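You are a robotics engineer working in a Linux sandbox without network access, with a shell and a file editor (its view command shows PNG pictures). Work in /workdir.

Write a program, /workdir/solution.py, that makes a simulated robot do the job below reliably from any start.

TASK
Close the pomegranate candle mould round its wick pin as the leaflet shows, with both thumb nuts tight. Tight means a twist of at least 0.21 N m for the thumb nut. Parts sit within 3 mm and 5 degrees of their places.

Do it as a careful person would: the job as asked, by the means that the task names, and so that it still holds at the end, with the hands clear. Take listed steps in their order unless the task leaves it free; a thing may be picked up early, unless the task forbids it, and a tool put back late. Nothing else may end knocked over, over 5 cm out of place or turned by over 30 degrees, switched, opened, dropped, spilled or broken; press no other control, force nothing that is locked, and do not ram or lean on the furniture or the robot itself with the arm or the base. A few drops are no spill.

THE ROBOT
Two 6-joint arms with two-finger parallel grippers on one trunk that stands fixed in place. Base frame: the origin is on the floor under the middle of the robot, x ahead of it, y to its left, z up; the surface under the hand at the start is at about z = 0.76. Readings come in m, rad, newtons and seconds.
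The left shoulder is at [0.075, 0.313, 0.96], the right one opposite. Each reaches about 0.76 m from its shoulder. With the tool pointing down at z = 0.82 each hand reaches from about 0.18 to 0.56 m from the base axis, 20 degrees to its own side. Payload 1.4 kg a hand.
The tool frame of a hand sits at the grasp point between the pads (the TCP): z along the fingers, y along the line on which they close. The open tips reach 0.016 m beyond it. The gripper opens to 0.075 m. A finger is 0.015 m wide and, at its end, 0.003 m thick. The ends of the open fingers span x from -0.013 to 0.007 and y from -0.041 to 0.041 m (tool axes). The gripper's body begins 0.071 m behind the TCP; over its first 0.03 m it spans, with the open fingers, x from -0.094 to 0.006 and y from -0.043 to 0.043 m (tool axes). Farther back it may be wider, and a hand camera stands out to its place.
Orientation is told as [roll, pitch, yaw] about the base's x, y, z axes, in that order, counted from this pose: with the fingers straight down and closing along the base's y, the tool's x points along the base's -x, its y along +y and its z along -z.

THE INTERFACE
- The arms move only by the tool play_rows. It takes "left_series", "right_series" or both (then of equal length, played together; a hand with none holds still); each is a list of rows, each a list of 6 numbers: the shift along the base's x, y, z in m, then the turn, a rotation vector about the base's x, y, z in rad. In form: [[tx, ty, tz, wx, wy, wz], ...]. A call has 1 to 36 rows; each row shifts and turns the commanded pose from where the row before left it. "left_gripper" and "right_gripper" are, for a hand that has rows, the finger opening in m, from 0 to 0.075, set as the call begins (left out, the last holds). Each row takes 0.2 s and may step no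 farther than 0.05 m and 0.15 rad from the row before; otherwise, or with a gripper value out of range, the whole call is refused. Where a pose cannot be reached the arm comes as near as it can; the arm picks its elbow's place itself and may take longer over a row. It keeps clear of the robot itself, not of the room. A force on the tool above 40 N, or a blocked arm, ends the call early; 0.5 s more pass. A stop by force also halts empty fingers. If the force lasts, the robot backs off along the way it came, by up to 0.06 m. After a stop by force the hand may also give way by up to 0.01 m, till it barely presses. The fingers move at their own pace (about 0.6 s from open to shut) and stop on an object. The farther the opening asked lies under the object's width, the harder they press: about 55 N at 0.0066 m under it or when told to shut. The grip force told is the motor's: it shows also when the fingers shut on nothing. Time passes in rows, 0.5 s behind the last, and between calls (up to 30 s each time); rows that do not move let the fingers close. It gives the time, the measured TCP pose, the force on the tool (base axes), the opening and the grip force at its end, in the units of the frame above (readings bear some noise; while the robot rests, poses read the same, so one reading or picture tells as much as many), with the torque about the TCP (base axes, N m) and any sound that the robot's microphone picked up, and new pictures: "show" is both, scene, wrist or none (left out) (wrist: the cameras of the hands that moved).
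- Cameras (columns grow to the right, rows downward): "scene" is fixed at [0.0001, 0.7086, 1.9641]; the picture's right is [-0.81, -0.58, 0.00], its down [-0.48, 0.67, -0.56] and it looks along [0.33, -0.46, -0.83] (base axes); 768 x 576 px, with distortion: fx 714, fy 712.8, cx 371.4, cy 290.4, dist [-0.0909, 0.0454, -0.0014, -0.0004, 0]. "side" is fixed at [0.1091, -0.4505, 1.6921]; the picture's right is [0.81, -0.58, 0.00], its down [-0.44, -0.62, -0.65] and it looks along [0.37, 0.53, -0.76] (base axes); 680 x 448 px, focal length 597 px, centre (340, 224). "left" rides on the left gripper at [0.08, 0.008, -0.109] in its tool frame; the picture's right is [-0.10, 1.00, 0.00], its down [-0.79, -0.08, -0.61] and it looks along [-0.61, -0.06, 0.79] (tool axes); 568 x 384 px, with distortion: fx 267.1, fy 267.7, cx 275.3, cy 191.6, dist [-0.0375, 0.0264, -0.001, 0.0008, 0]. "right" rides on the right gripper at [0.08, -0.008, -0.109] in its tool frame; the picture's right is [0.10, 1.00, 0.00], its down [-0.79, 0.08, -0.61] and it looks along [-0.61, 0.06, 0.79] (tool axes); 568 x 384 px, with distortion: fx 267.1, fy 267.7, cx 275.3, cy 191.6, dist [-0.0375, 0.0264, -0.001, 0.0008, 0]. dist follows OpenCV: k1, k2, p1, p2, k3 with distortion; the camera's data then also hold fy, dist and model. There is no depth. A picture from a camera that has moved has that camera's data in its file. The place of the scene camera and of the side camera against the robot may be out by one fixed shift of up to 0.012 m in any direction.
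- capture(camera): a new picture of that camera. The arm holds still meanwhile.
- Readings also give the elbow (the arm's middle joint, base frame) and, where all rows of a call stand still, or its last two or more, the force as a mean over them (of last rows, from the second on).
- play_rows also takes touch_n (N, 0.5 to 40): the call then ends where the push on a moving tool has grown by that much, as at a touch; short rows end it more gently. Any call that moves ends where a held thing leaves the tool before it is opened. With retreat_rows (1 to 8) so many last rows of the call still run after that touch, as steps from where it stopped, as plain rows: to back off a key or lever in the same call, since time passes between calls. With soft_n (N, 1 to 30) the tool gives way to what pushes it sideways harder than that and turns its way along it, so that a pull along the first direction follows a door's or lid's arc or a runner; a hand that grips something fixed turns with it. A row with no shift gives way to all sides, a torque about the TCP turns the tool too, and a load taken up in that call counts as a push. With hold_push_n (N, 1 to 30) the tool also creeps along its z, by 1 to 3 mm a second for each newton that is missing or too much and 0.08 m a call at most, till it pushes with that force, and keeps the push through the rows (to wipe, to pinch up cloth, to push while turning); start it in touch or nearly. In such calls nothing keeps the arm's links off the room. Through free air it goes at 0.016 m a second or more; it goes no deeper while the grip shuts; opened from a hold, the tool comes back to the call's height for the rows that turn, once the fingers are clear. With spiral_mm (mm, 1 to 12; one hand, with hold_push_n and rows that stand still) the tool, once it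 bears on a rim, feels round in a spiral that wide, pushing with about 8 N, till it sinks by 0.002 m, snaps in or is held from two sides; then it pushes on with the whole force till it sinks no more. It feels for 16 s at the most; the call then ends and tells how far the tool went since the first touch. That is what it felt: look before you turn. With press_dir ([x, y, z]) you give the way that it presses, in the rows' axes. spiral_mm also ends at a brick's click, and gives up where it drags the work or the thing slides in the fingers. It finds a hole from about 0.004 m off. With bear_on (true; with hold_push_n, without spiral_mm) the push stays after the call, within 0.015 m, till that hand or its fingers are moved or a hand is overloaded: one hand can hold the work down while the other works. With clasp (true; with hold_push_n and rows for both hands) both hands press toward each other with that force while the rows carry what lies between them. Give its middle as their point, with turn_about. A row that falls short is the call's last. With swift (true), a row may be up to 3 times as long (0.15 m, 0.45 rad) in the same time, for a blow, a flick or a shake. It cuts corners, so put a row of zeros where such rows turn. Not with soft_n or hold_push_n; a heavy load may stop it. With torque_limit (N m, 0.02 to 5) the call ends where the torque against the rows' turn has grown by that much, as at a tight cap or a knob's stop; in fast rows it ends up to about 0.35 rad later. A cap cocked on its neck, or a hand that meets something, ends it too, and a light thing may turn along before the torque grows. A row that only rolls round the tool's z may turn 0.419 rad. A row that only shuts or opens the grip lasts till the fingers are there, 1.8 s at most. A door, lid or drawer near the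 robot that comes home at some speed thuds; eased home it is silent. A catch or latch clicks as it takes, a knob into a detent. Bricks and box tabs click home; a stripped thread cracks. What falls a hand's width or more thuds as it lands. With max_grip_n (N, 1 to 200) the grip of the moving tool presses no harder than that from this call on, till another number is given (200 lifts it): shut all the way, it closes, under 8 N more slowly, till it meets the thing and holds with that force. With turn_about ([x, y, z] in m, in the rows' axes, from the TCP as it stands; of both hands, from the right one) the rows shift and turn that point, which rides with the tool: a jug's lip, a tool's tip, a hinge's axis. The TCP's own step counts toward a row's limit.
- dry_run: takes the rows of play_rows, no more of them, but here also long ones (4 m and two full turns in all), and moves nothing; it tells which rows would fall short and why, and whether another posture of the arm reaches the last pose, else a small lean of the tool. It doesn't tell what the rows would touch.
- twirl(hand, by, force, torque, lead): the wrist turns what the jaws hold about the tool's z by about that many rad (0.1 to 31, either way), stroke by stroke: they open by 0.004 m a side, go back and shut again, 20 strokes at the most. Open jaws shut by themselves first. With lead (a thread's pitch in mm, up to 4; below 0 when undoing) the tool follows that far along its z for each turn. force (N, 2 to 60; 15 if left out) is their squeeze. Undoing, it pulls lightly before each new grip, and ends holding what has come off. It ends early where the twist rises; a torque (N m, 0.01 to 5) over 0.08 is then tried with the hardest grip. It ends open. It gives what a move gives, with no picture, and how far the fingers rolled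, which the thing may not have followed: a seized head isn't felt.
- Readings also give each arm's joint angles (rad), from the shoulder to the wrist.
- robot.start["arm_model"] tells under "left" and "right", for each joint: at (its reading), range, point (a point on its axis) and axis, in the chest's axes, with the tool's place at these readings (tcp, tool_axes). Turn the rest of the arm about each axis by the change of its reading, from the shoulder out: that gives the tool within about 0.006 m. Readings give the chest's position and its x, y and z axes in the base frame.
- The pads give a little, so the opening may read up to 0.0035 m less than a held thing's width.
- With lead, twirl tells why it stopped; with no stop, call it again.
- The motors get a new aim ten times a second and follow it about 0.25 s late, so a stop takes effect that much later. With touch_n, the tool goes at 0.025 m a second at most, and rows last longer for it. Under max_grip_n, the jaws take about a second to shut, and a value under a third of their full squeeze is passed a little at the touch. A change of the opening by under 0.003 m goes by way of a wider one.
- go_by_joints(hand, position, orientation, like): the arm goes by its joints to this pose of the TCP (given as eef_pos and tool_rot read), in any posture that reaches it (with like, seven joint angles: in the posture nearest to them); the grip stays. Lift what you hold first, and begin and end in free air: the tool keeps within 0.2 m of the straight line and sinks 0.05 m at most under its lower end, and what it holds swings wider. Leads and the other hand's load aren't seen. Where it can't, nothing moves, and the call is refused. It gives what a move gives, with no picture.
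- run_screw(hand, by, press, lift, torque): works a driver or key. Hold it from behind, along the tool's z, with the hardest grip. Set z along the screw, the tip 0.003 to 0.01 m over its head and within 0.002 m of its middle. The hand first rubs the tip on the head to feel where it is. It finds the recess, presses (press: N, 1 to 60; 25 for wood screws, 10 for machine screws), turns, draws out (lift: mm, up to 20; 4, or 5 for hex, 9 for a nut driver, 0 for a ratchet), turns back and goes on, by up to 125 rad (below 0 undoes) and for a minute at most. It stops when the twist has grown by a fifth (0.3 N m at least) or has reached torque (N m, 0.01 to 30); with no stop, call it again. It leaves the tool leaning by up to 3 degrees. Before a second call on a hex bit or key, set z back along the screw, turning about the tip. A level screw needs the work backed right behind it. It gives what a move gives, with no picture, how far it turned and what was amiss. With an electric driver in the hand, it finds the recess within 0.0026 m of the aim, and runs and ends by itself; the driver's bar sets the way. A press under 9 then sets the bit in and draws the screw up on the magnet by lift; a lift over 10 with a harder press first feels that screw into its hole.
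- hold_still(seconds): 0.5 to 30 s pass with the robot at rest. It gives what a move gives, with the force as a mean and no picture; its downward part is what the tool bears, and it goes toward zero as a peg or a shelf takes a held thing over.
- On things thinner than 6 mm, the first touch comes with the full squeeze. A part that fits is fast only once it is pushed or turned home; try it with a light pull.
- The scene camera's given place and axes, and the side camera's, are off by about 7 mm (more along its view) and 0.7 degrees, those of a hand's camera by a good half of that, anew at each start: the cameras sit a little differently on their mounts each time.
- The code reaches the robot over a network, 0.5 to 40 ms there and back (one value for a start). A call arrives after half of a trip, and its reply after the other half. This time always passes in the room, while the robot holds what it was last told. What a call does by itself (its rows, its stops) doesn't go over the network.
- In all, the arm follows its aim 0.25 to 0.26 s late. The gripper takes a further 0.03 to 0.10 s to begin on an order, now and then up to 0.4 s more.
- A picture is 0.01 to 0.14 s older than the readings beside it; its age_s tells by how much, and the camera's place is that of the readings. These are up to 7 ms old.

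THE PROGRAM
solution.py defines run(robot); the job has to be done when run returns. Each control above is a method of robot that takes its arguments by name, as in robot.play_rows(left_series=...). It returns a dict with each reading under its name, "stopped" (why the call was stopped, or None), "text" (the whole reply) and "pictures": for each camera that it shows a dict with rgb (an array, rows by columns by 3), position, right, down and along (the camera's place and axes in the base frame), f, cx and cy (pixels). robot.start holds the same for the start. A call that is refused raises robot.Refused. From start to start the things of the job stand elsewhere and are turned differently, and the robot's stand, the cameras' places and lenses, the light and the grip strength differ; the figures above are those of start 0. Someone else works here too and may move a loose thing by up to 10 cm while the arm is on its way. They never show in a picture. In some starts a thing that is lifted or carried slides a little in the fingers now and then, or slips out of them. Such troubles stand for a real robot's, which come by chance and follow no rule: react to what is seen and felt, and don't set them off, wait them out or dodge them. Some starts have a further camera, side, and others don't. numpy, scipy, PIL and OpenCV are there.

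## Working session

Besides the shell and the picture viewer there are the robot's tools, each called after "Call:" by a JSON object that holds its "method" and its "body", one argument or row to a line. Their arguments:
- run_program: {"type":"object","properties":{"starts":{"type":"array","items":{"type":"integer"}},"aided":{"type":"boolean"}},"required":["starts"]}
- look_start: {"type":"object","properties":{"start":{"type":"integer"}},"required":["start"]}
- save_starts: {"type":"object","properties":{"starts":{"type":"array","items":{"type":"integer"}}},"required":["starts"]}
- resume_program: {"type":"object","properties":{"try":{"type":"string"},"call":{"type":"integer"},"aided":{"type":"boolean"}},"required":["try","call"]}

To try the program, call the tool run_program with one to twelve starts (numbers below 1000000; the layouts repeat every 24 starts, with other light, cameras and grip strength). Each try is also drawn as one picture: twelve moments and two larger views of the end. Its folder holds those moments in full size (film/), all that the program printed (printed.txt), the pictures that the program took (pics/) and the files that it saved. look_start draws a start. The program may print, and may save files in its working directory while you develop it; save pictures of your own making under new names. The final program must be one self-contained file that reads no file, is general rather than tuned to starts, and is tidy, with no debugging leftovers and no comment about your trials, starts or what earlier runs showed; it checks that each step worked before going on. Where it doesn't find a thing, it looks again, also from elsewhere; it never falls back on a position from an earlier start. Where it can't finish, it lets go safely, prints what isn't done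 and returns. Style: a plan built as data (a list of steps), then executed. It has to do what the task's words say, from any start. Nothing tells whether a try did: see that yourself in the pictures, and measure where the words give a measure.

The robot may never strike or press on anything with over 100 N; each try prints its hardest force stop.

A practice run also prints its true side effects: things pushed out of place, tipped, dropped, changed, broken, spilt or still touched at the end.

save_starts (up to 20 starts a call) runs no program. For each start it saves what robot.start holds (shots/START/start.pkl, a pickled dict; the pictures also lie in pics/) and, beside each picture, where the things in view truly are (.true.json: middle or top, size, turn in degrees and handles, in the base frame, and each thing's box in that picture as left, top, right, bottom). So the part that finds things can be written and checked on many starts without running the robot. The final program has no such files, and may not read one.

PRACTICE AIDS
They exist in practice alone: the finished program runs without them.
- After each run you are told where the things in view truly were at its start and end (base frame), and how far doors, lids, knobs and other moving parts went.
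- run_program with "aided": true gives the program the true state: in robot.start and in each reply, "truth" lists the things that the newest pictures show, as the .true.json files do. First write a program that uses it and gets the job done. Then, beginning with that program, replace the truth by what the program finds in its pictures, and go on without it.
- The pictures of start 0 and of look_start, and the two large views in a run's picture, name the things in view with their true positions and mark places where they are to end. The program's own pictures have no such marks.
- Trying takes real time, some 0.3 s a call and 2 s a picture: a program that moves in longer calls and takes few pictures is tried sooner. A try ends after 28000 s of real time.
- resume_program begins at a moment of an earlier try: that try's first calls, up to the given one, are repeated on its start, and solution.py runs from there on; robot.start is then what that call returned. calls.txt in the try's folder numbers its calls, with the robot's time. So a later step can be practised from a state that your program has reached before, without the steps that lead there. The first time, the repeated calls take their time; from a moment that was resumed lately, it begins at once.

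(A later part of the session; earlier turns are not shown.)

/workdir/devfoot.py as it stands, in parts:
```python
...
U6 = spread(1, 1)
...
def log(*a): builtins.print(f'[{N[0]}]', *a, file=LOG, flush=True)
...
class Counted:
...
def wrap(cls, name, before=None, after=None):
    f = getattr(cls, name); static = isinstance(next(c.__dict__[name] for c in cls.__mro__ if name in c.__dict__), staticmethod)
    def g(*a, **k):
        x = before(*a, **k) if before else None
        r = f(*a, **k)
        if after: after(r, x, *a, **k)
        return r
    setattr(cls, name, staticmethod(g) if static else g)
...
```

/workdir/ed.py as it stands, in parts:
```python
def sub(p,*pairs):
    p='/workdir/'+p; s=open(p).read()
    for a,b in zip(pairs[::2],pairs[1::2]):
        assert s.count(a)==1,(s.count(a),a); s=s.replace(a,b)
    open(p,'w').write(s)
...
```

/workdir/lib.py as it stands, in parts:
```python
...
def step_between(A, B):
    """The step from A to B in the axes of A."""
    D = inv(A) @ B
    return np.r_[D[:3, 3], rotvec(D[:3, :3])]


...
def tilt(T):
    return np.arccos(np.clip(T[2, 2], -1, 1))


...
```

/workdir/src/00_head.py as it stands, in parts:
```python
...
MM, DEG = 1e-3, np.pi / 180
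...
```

```bash
cd /workdir; cat src/80_job*; echo ------; cat devfoot.py; echo -----; cat mk.sh build.sh dev.py mo.py ed.py
```

```text
# ---------------------------------------------------------------- the job

Step = namedtuple("Step", "what action details", defaults=[()])
TRIES = 6
LOWER_SEAT, UPPER_SEAT = shift(z=PLATE_TOP * MM), shift(z=(PLATE_TOP + LOWER_TOP) * MM)
NUT_SEATS = [shift(x * MM, 0, (PLATE_TOP + LOWER_TOP + UPPER_TOP) * MM) for x in (STUD_X, -STUD_X)]
MOST_OFF, MOST_TILT = 2.7 * MM, 4.0 * DEG  # the task allows 3 mm and 5 degrees
SNUG, ENOUGH, TIGHT = 0.2, 0.3, 0.38  # N m; the task asks for 0.21
LEAD, FIRST_TURN = 1.25 * MM, 1.2
PIN_TOP_GRASPS = grasps([(0, 0, 78)], LEANS, 8, [yaw + side for side in (0, np.pi) for yaw in (0, 0.3, -0.3)])


def entry_over(seat):
    """How high over its seat a part meets the studs."""
    return STUD_TOP * MM - seat[2, 3]


class Job(Handler):
    """The leaflet's steps. Each checks its own result, and raises a setback if that isn't right."""

    def check(self, thing, seat):
        """Two views have to show the thing at its seat."""
        if not self.confirm(thing):
            raise Setback(f"the {thing.name} isn't where it was put")
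        if norm(thing.place[:3, 3] - seat[:3, 3]) > MOST_OFF or tilt(thing.place) > MOST_TILT:
            raise Setback(f"the {thing.name} isn't all the way in its place")

    def seat_half(self, half, seat):
        entry = entry_over(seat)
        if not self.lies_at(half, seat, 0):
            arm, turned = self.fetch(half, seat, ((0, 0), (entry + 0.03, 0)))
            self.insert(arm, turned, entry)
            self.release(arm, turned, spread(1.5, 1.5))
        self.check(half, seat)

    def set_pin(self):
        seat = self.pin_seat()
        if not self.lies_at(self.pin, seat, 0):
            arm, turned = self.fetch(self.pin, seat, ((0, 0), (PIN_DEPTH + 0.04, 0)))
            self.insert(arm, turned, PIN_DEPTH)
            self.release(arm, seat, PIN_PLAY)
        self.right_pin()

    def right_pin(self):
        """The pin is loose in its hole. While it leans too far, a pad tips it a little past upright, against the hole's other side."""
        def hand(height):
            return shift(z=height) @ self.plate.pose @ goal @ PIN_TOP_GRASPS[grasp]
        self.find(self.plate)
        for _ in range(5):
            self.belief.put(self.pin, self.pin_seat(), PIN_PLAY, self.plate)
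            if not self.confirm(self.pin):
                raise Setback("the wick pin isn't in the mould")
            if tilt(self.pin.place) < MOST_TILT:
                return
            goal = self.pin_seat() @ turn(z=heading(self.pin.place[:3, 2]) - heading(self.pin_seat()[:3, 1])) @ turn(x=1.8 * DEG)
            costs = self.costs(self.pin, (self.plate.pose @ goal)[None], PIN_TOP_GRASPS, LIFT, 25 * MM)[:, 0]
            index, grasp = np.unravel_index(costs.argmin(), costs.shape)
            arm = self.arms[index]
            self.close_in(arm, hand, self.mould(), 30 * MM, (0.045, 0.022, 0.007))
            arm.line(hand(0), trim=True, pace=0.004)
            for opening in (PIN.width + 1 * MM, 30 * MM):
                arm.grip(opening)
            arm.rise(pace=0.012)
        raise Setback("the wick pin keeps leaning")

    def start_nut(self, nut, seat):
        """Sets the nut on its stud and turns it, pressing lightly, till a light pull shows that the thread has caught."""
        entry = entry_over(seat)
        if self.lies_at(nut, seat, entry):
            return
        arm, seat = self.fetch(nut, seat, ((entry, 0), (entry + 0.03, 0), (entry, -FIRST_TURN / 2), (entry, -FIRST_TURN)))
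        self.hover(arm, seat, entry)
        turned = [seat @ turn(z=-angle) for angle in np.linspace(0, FIRST_TURN, 9)]
        for offset in SEEK:
            aside = self.touch_down(arm, seat, entry, offset, 0.005)
            arm.line(*(self.holding_at(arm, step, entry - 0.005, aside) for step in turned), torque_limit=SNUG)
            if self.resists_pull(arm):
                self.release(arm, shift(z=entry) @ seat, spread(1, 2))
                return
            arm.line(*(self.holding_at(arm, step, entry + 0.003, aside) for step in turned[::-1]))
            arm.line(self.holding_at(arm, seat, entry + 0.02), pace=0.005)
        raise Setback("the thumb nut doesn't catch its thread")

    @staticmethod
    def resists_pull(arm):
        """Eases off the push, then pulls a little: a nut that has caught its thread holds the hand back."""
        pressed, readings = arm.fingers(arm.aim), []
        for rise in (0.008, 0.012):
            arm.line(shift(z=rise) @ pressed, pace=0.002)
            readings.append((arm.felt("wrist_force"), arm.fingers()[2, 3]))
        force, rise = np.diff(readings, axis=0)[0]
        arm.line(shift(z=0.005) @ pressed, pace=0.003)
        return force < -2 and rise < 0.003

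    def choose_stroke(self, nut, seat):
        """The arm that can turn the nut farthest in one go, and its poses on the plate during that stroke."""
        costs = self.costs(nut, self.plate.pose @ seat @ NUT.twins, NUT.grasps, ((0, 0), (0.04, 0)))
        costs[costs > CRAMPED / 2] = np.inf
        for length in (15, 13, 11, 9, 7, 5):
            total = sum(np.roll(costs, back, 1) for back in range(length))
            if np.isfinite(total.min()):
                arm, first, grasp = np.unravel_index(total.argmin(), total.shape)
                return self.arms[arm], seat @ NUT.twins[first - np.arange(length)] @ NUT.grasps[grasp]
        raise Setback("neither hand can turn the thumb nut")

    def tighten(self, nut, seat):
        """Runs the nut down stroke by stroke till it is snug, and then gives it the full twist."""
        def hands(over):
            return shift(z=height + over) @ self.plate.pose @ stroke
        self.start_nut(nut, seat)
        arm, stroke = self.choose_stroke(nut, seat)
        angle = norm(step_between(stroke[0], stroke[1])[3:]) * (len(stroke) - 1)
        height, opening = max(nut.place[2, 3] - seat[2, 3], 0), NUT.width + 10 * MM
        self.close_in(arm, lambda over: hands(over)[0], [*self.mould(), nut], opening, (0.04, 0.02, 0.008))
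        snug, tight = height < 1.5 * MM, False
        for _ in range(int(8 * 2 * np.pi / angle)):
            arm.line(hands(0)[0], trim=True)
            if snug:
                snug, tight = False, self.twist(arm, nut, hands(0))
            else:
                self.grip_nut(arm, nut)
                snug = not arm.line(*hands(0)[1:], torque_limit=SNUG, swing=0.14)
                height = max(height - LEAD * angle / (2 * np.pi), 0)
            arm.grip(opening)
            if tight:
                break
            here = np.argmin([norm(gap_between(arm.fingers(), hand)[3:]) for hand in hands(0)])
            arm.line(*hands(0)[here::-1], swing=0.14)
        arm.rise(pace=0.012)
        self.belief.put(nut, seat, spread((1, 1, 4), 2), self.plate)
        self.check(nut, seat)
        if not tight:
            raise Setback("the thumb nut doesn't get tight")

    @staticmethod
    def grip_nut(arm, nut):
        arm.grip(0)
        if not arm.holds(NUT):
            nut.lose(arm.fingers()[:3, 3])
            raise Setback("the fingers missed the thumb nut")

    def twist(self, arm, nut, hands):
        """Turns in short steps, and tells whether the torque, beyond what the empty hand shows, became enough."""
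        arm.line(hands[1])
        free, most = arm.felt("torque"), 0.0
        self.grip_nut(arm, nut)
        for step in [nudged(a, share * step_between(a, b)) for a, b in zip(hands[1:5], hands[2:]) for share in (1 / 3, 2 / 3, 1)]:
            arm.line(step)
            most = max(most, arm.felt("torque") - free)
            if most > TIGHT:
                break
        return most > ENOUGH


def make_plan(job):
    first, second = zip(job.nuts, NUT_SEATS)
    return [
        Step("get the left arm's bearings", job.calibrate, (job.left,)),
        Step("get the right arm's bearings", job.calibrate, (job.right,)),
        Step("find the parts", job.find, (job.lower, job.pin, job.upper, *job.nuts)),
        Step("put the lower half over the studs", job.seat_half, (job.lower, LOWER_SEAT)),
        Step("stand the wick pin in the lower half", job.set_pin),
        Step("close the mould with the upper half", job.seat_half, (job.upper, UPPER_SEAT)),
        Step("start the first thumb nut", job.start_nut, first),
        Step("start the second thumb nut", job.start_nut, second),
        Step("tighten the first thumb nut", job.tighten, first),
        Step("tighten the second thumb nut", job.tighten, second),
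        Step("make sure that the first thumb nut is still tight", job.tighten, first),
        Step("leave the wick pin upright", job.right_pin),
    ]


def carry_out(job, step):
    for _ in range(TRIES):
        try:
            job.get_clear()
            step.action(*step.details)
            return True
        except Setback as why:
            print(f"To {step.what}: {why}.")
    return False


def run(robot):
    job = Job(robot)
    plan = make_plan(job)
    while plan and carry_out(job, plan[0]):
        plan.pop(0)
    carry_out(job, Step("take the hands away", job.withdraw))
    print("Not done: " + "; ".join(step.what for step in plan) + "." if plan else "The mould is closed and both thumb nuts are tight.")
------


# ---- dev instrumentation
import pickle, time, traceback, sys, builtins
np.set_printoptions(precision=1, suppress=True, linewidth=200)
U6 = spread(1, 1)
LOG = open('log.txt', 'w'); N = [0, 0]; T0 = time.time(); ROB = [None]; ITEMS = []; TT = [0, 0]
def log(*a): builtins.print(f'[{N[0]}]', *a, file=LOG, flush=True)
def print(*a): builtins.print(*a); log('##', *a)
class Counted:
    def __init__(s, r): s.r = r; s.start = r.start; s.Refused = r.Refused; s.last = r.start
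    def __reduce__(s): return (int, ())
    def __getattr__(s, k):
        f = getattr(s.r, k)
        def g(**a):
            N[0] += 1; t = time.time(); r = f(**a); s.last = r; TT[1 if r.get('pictures') else 0] += time.time() - t; N[1] += bool(r.get('pictures'))
            if r.get('stopped'): log('   STOP', r['stopped'][:140])
            for l in r.get('text', '').split('\n'):
                if any(w in l.lower() for w in ('sound', 'heard', 'short', 'thud', 'crack', 'click')): log('   TEXT', l[:200])
            return r
        return g
def overlay(v, items, s=2):
    im = cv2.resize(v.rgb, None, fx=s, fy=s, interpolation=cv2.INTER_CUBIC)
    for sh, T in items:
        P, u, n = v.lay(sh, T)
        for q in u[v.shown(sh, T, P)]: cv2.circle(im, tuple(((q + .5) * s).astype(int)), 1, (0, 255, 0), -1)
    return im[::-1, ::-1]
LASTV = [None]
def flush_view():
    if LASTV[0]:
        v, n = LASTV[0]; cv2.imwrite(f'o{n:03d}.jpg', overlay(v, ITEMS)[..., ::-1], [1, 80])
    ITEMS.clear()
def wrap(cls, name, before=None, after=None):
    f = getattr(cls, name); static = isinstance(next(c.__dict__[name] for c in cls.__mro__ if name in c.__dict__), staticmethod)
    def g(*a, **k):
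        x = before(*a, **k) if before else None
        r = f(*a, **k)
        if after: after(r, x, *a, **k)
        return r
    setattr(cls, name, staticmethod(g) if static else g)
TN = {'clamp plate': 'mould clamp plate', 'pin holder': 'wick pin'}
def terr(thing):
    tr = [t for t in ROB[0].last.get('truth', []) if t['name'] == TN.get(thing.name, thing.name)]
    if not tr or thing.pose is None: return ''
    c = apply(thing.pose, (0, 0, {PLATE: .0425, HOLDER: .0465}.get(thing.shape, thing.shape.hull[:, 2].max() / 2)))
    t = min(tr, key=lambda t: norm(c - t['centre']))
    return f"err{(c - t['centre']) / MM} tilt {tilt(thing.pose) / DEG:.1f}/{t.get('tilt')}"
def a_look(v, x, arm):
    flush_view(); LASTV[0] = (v, N[0]); log(' look', arm.side[0], arm.fingers()[:3, 3] / MM)
    if SAVE: pickle.dump(dict(p=arm.reply['pictures'][arm.side], cam=v.camera, hidden=v.hidden, truth=arm.reply.get('truth')), open(f'v{N[0]:03d}.pkl', 'wb'))
SAVE = True
wrap(Arm, 'look', after=a_look)
wrap(Arm, 'find_fingers', after=lambda r, x, arm: log('  fingers', r))
CORR = [None]
def b_corr(b, arm, thing, fit):
    ITEMS.append((JOB[0].screened(thing), fit.pose)); CORR[0] = 1
    return step_between(b.expect(arm, thing)[0], fit.pose) / U6, b.surprise(arm, thing, fit)
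wrap(Belief, 'correct', b_corr, lambda r, x, b, arm, thing, fit: log('   ', thing.name[:9], 'm%.2f s%.2f' % (fit.match, fit.seen), x[0], 'sur%.1f' % x[1], terr(thing)))
def a_track(r, x, s, arm, view, thing):
    if not r and thing.pose is not None:
        sh = s.screened(thing); T = s.belief.expect(arm, thing)[0]; f = view.fit(sh, T, stiffness(3, 3), 6)
        log('    MISS', thing.name[:9], 'm%.2f s%.2f' % (f.match, f.seen), 'sur%.1f' % s.belief.surprise(arm, thing, f) if f.match else '')
wrap(Scene, 'track', after=a_track)
def a_load(r, x, s, arm, view):
    ITEMS.append((arm.load.shape, inv(arm.lens) @ arm.in_hand))
    log('    held m%.2f' % view.fit(arm.load.shape, inv(arm.lens) @ arm.in_hand, stiffness(.3, .3), 2).match, gap_between(arm.as_grasped, arm.in_hand) / U6, 'w%.1f' % (arm.opening / MM), terr(arm.load))
wrap(Scene, 'measure_load', after=a_load)
wrap(Scene, 'recognise', after=lambda r, x, v, p, c: log('    rec', c, p[:2] / MM, r[0].name, 'm%.2f' % r[1].match, 'tilt%.0f' % (tilt(v.camera @ r[1].pose) / DEG)))
wrap(Scene, 'spot_plate', after=lambda r, x, *a: log('    spot_plate', r))
def state(arm):
    r = arm.reply; h = arm.side
    return f"lag{gap_between(arm.fingers(arm.aim), arm.fingers()) / U6} F{np.array(r[h + '_wrist_force'])} Tz{r[h + '_torque'][2]:.2f} w{arm.opening / MM:.1f}"
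wrap(Arm, 'line', after=lambda r, x, arm, *t, **k: log('  line', 'z%.1f' % (arm.fingers()[2, 3] / MM), 'T' if k.get('trim') else '', state(arm)))
wrap(Arm, 'felt', after=lambda r, x, arm, w: log('  felt', w, '%.3f' % r, 'z%.1f' % (arm.fingers()[2, 3] / MM)))
wrap(Handler, 'choose_grasp', lambda *a: time.time(), lambda r, x, s, th, d: log(' grasp', th.name, r[0].side, 'lean%.0f' % (180 - tilt(r[1]) / DEG), r[1][:3, 3] / MM, r[2:], '%.1fs' % (time.time() - x)))
wrap(Handler, 'put_aside', lambda s, arm, *a: print('   put aside', arm.load.name))
wrap(Handler, 'touch_down', after=lambda r, x, s, arm, seat, entry, aside, d: log(' touch', aside / MM, (inv(s.plate.pose @ seat) @ arm.fingers() @ arm.in_hand)[:3, 3] / MM, 'entry %.0f' % (entry / MM)))
wrap(Job, 'choose_stroke', after=lambda r, x, s, n, seat: log(' stroke', r[0].side, len(r[1]), 'lean%.0f' % (180 - tilt(r[1][0]) / DEG)))
wrap(Job, 'sits', after=lambda r, x, s, th, seat, *a: log(' sits', th.name, r, step_between(seat, th.place) / U6 if th.place is not None else None))
JOB = [None]
wrap(Scene, '__init__', after=lambda r, x, s, robot: JOB.__setitem__(0, s))
_carry = carry_out
def carry_out(job, step):
    log('== STEP', step.what, '%.0fs' % (time.time() - T0))
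    pickle.dump((job.arms, job.things, job.belief), open(f's{N[0]:03d}.pkl', 'wb')) if False else None
    return _carry(job, step)
_run = run
def run(robot):
    ROB[0] = Counted(robot); log('wall', time.strftime('%H:%M:%S'))
    try: _run(ROB[0])
    except Exception: print(traceback.format_exc()[-1500:])
    flush_view(); print(time.strftime('%H:%M:%S'), 'calls', N[0], 'pics', N[1], 'real %.0fs (moves %.0f, pics %.0f)' % (time.time() - T0, *TT))
-----
#!/bin/bash
cd /workdir; sh build.sh; cat lib.py devfoot.py $1 > solution.py; python3 -c "import ast;ast.parse(open('solution.py').read())"
#!/bin/bash
cd /workdir; cat src/[0-9]*.py > lib.py
from lib import *
from data import views
from mont import mont
import pickle,time
np.set_printoptions(precision=2,suppress=True,linewidth=200)
def readT(r,h): return pose(Rotation.from_euler('xyz',r[h+'_tool_rot']).as_matrix()@np.diag([-1.,1,-1]),r[h+'_eef_pos'])
def overlay(v,items,s=2,crop=None,hidden=True):
    im=cv2.resize(v.rgb,None,fx=s,fy=s,interpolation=cv2.INTER_CUBIC); U=[]
    if hidden:
        c,_=cv2.findContours(cv2.resize(np.uint8(v.hidden),None,fx=s,fy=s,interpolation=0),cv2.RETR_LIST,cv2.CHAIN_APPROX_SIMPLE); cv2.drawContours(im,c,-1,(0,90,255),1)
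    for sh,T in items:
        P,u,n=v.lay(sh,T); U.append(u)
        for q in u[v.free(u)]: cv2.circle(im,tuple(((q+.5)*s).astype(int)),1,(0,255,0),-1)
        for q in v.project(apply(T,np.reshape(sh.drops,(-1,3)))): cv2.circle(im,tuple(((q+.5)*s).astype(int)),2,(0,255,255),-1)
    if crop:
        c=(np.vstack(U).min(0)+np.vstack(U).max(0))/2*s; im=cv2.getRectSubPix(im,(crop,crop) if np.isscalar(crop) else crop,tuple(np.clip(c,0,v.size*s).round()))
    return im[::-1,::-1]
import sys,glob,cv2
from mont import mont
run=glob.glob('runs/'+sys.argv[1]+'*')[0]; fs=sorted(glob.glob(run+'/o*.jpg'))
sel=[f for f in fs if len(sys.argv)<5 or any(k in f.split('/')[-1] for k in sys.argv[4:])]
mont([cv2.imread(f)[...,::-1] for f in sel],int(sys.argv[2]),'v/a.png',float(sys.argv[3]),[f.split('/')[-1][:-4] for f in sel])
def sub(p,*pairs):
    p='/workdir/'+p; s=open(p).read()
    for a,b in zip(pairs[::2],pairs[1::2]):
        assert s.count(a)==1,(s.count(a),a); s=s.replace(a,b)
    open(p,'w').write(s)
def cut(p,start,end,new):
    p='/workdir/'+p; s=open(p).read(); assert s.count(start)==1,(s.count(start),start)
    i=s.index(start); j=s.index(end,i+len(start)) if end else len(s); open(p,'w').write(s[:i]+new+s[j:])
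```

```bash
cd /workdir; cat > /tmp/e.py <<'EOF'
from ed import *
sub('devfoot.py',
"dict(p=arm.reply['pictures'][arm.side], cam=v.camera, hidden=v.hidden, truth=arm.reply.get('truth'))",
"dict(p=ROB[0].last['pictures'][arm.side], cam=v.camera, hidden=v.hidden, truth=TRUTH[0])",
"r = f(**a); s.last = r;", "r = f(**a); s.last = r; TRUTH[0] = r.get('truth') or (TRUTH[0] if not r.get('pictures') else []);",
"ITEMS = []; TT", "ITEMS = []; TRUTH = [[]]; TT",
"ROB[0].last.get('truth', [])", "TRUTH[0]",
"""wrap(Scene, 'recognise', after=lambda r, x, v, p, c: log('    rec', c, p[:2] / MM, r[0].name, 'm%.2f' % r[1].match, 'tilt%.0f' % (tilt(v.camera @ r[1].pose) / DEG)))""",
"""wrap(Scene, 'recognise', lambda *a: time.time(), lambda r, x, s, v, p, c: log('    rec', c, p[:2] / MM, ' '.join('%s%d:%.2f' % (k[0].name[:3], k[1][0], f.match) for k, f in r.items()), '%.1fs' % (time.time() - x)))""",
"""wrap(Job, 'sits', after=lambda r, x, s, th, seat, *a: log(' sits', th.name, r, step_between(seat, th.place) / U6 if th.place is not None else None))""",
"""wrap(Scene, 'confirm', after=lambda r, x, s, th, *a: log(' confirm', th.name, r, (th.place[:3, 3] / MM, 'tilt%.1f' % (tilt(th.place) / DEG)) if th.place is not None else None))
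wrap(Job, 'resists_pull', after=lambda r, x, arm: log(' resists', r))
wrap(Job, 'twist', after=lambda r, x, *a: log(' twist', r))
wrap(Handler, 'lies_at', after=lambda r, x, s, th, *a: log(' lies_at', th.name, r))""",
"ROB[0] = Counted(robot);", "ROB[0] = Counted(robot); TRUTH[0] = robot.start.get('truth') or [];")
EOF
PYTHONPATH=. python3 /tmp/e.py; sh mk.sh; python3 -c "import solution" ; rm -f log.txt; ls runs | tail -5; du -sh runs; df -h /workdir | tail -1; nproc; free -g
```

```text
018_start0
018_start4
019_start4
020_start0
021_start0
537M	runs
/dev/vda        252G  2.1G   80G   3% /
2
               total        used        free      shared  buff/cache   available
Mem:               3           0           3           0           0           3
Swap:              0           0           0
```

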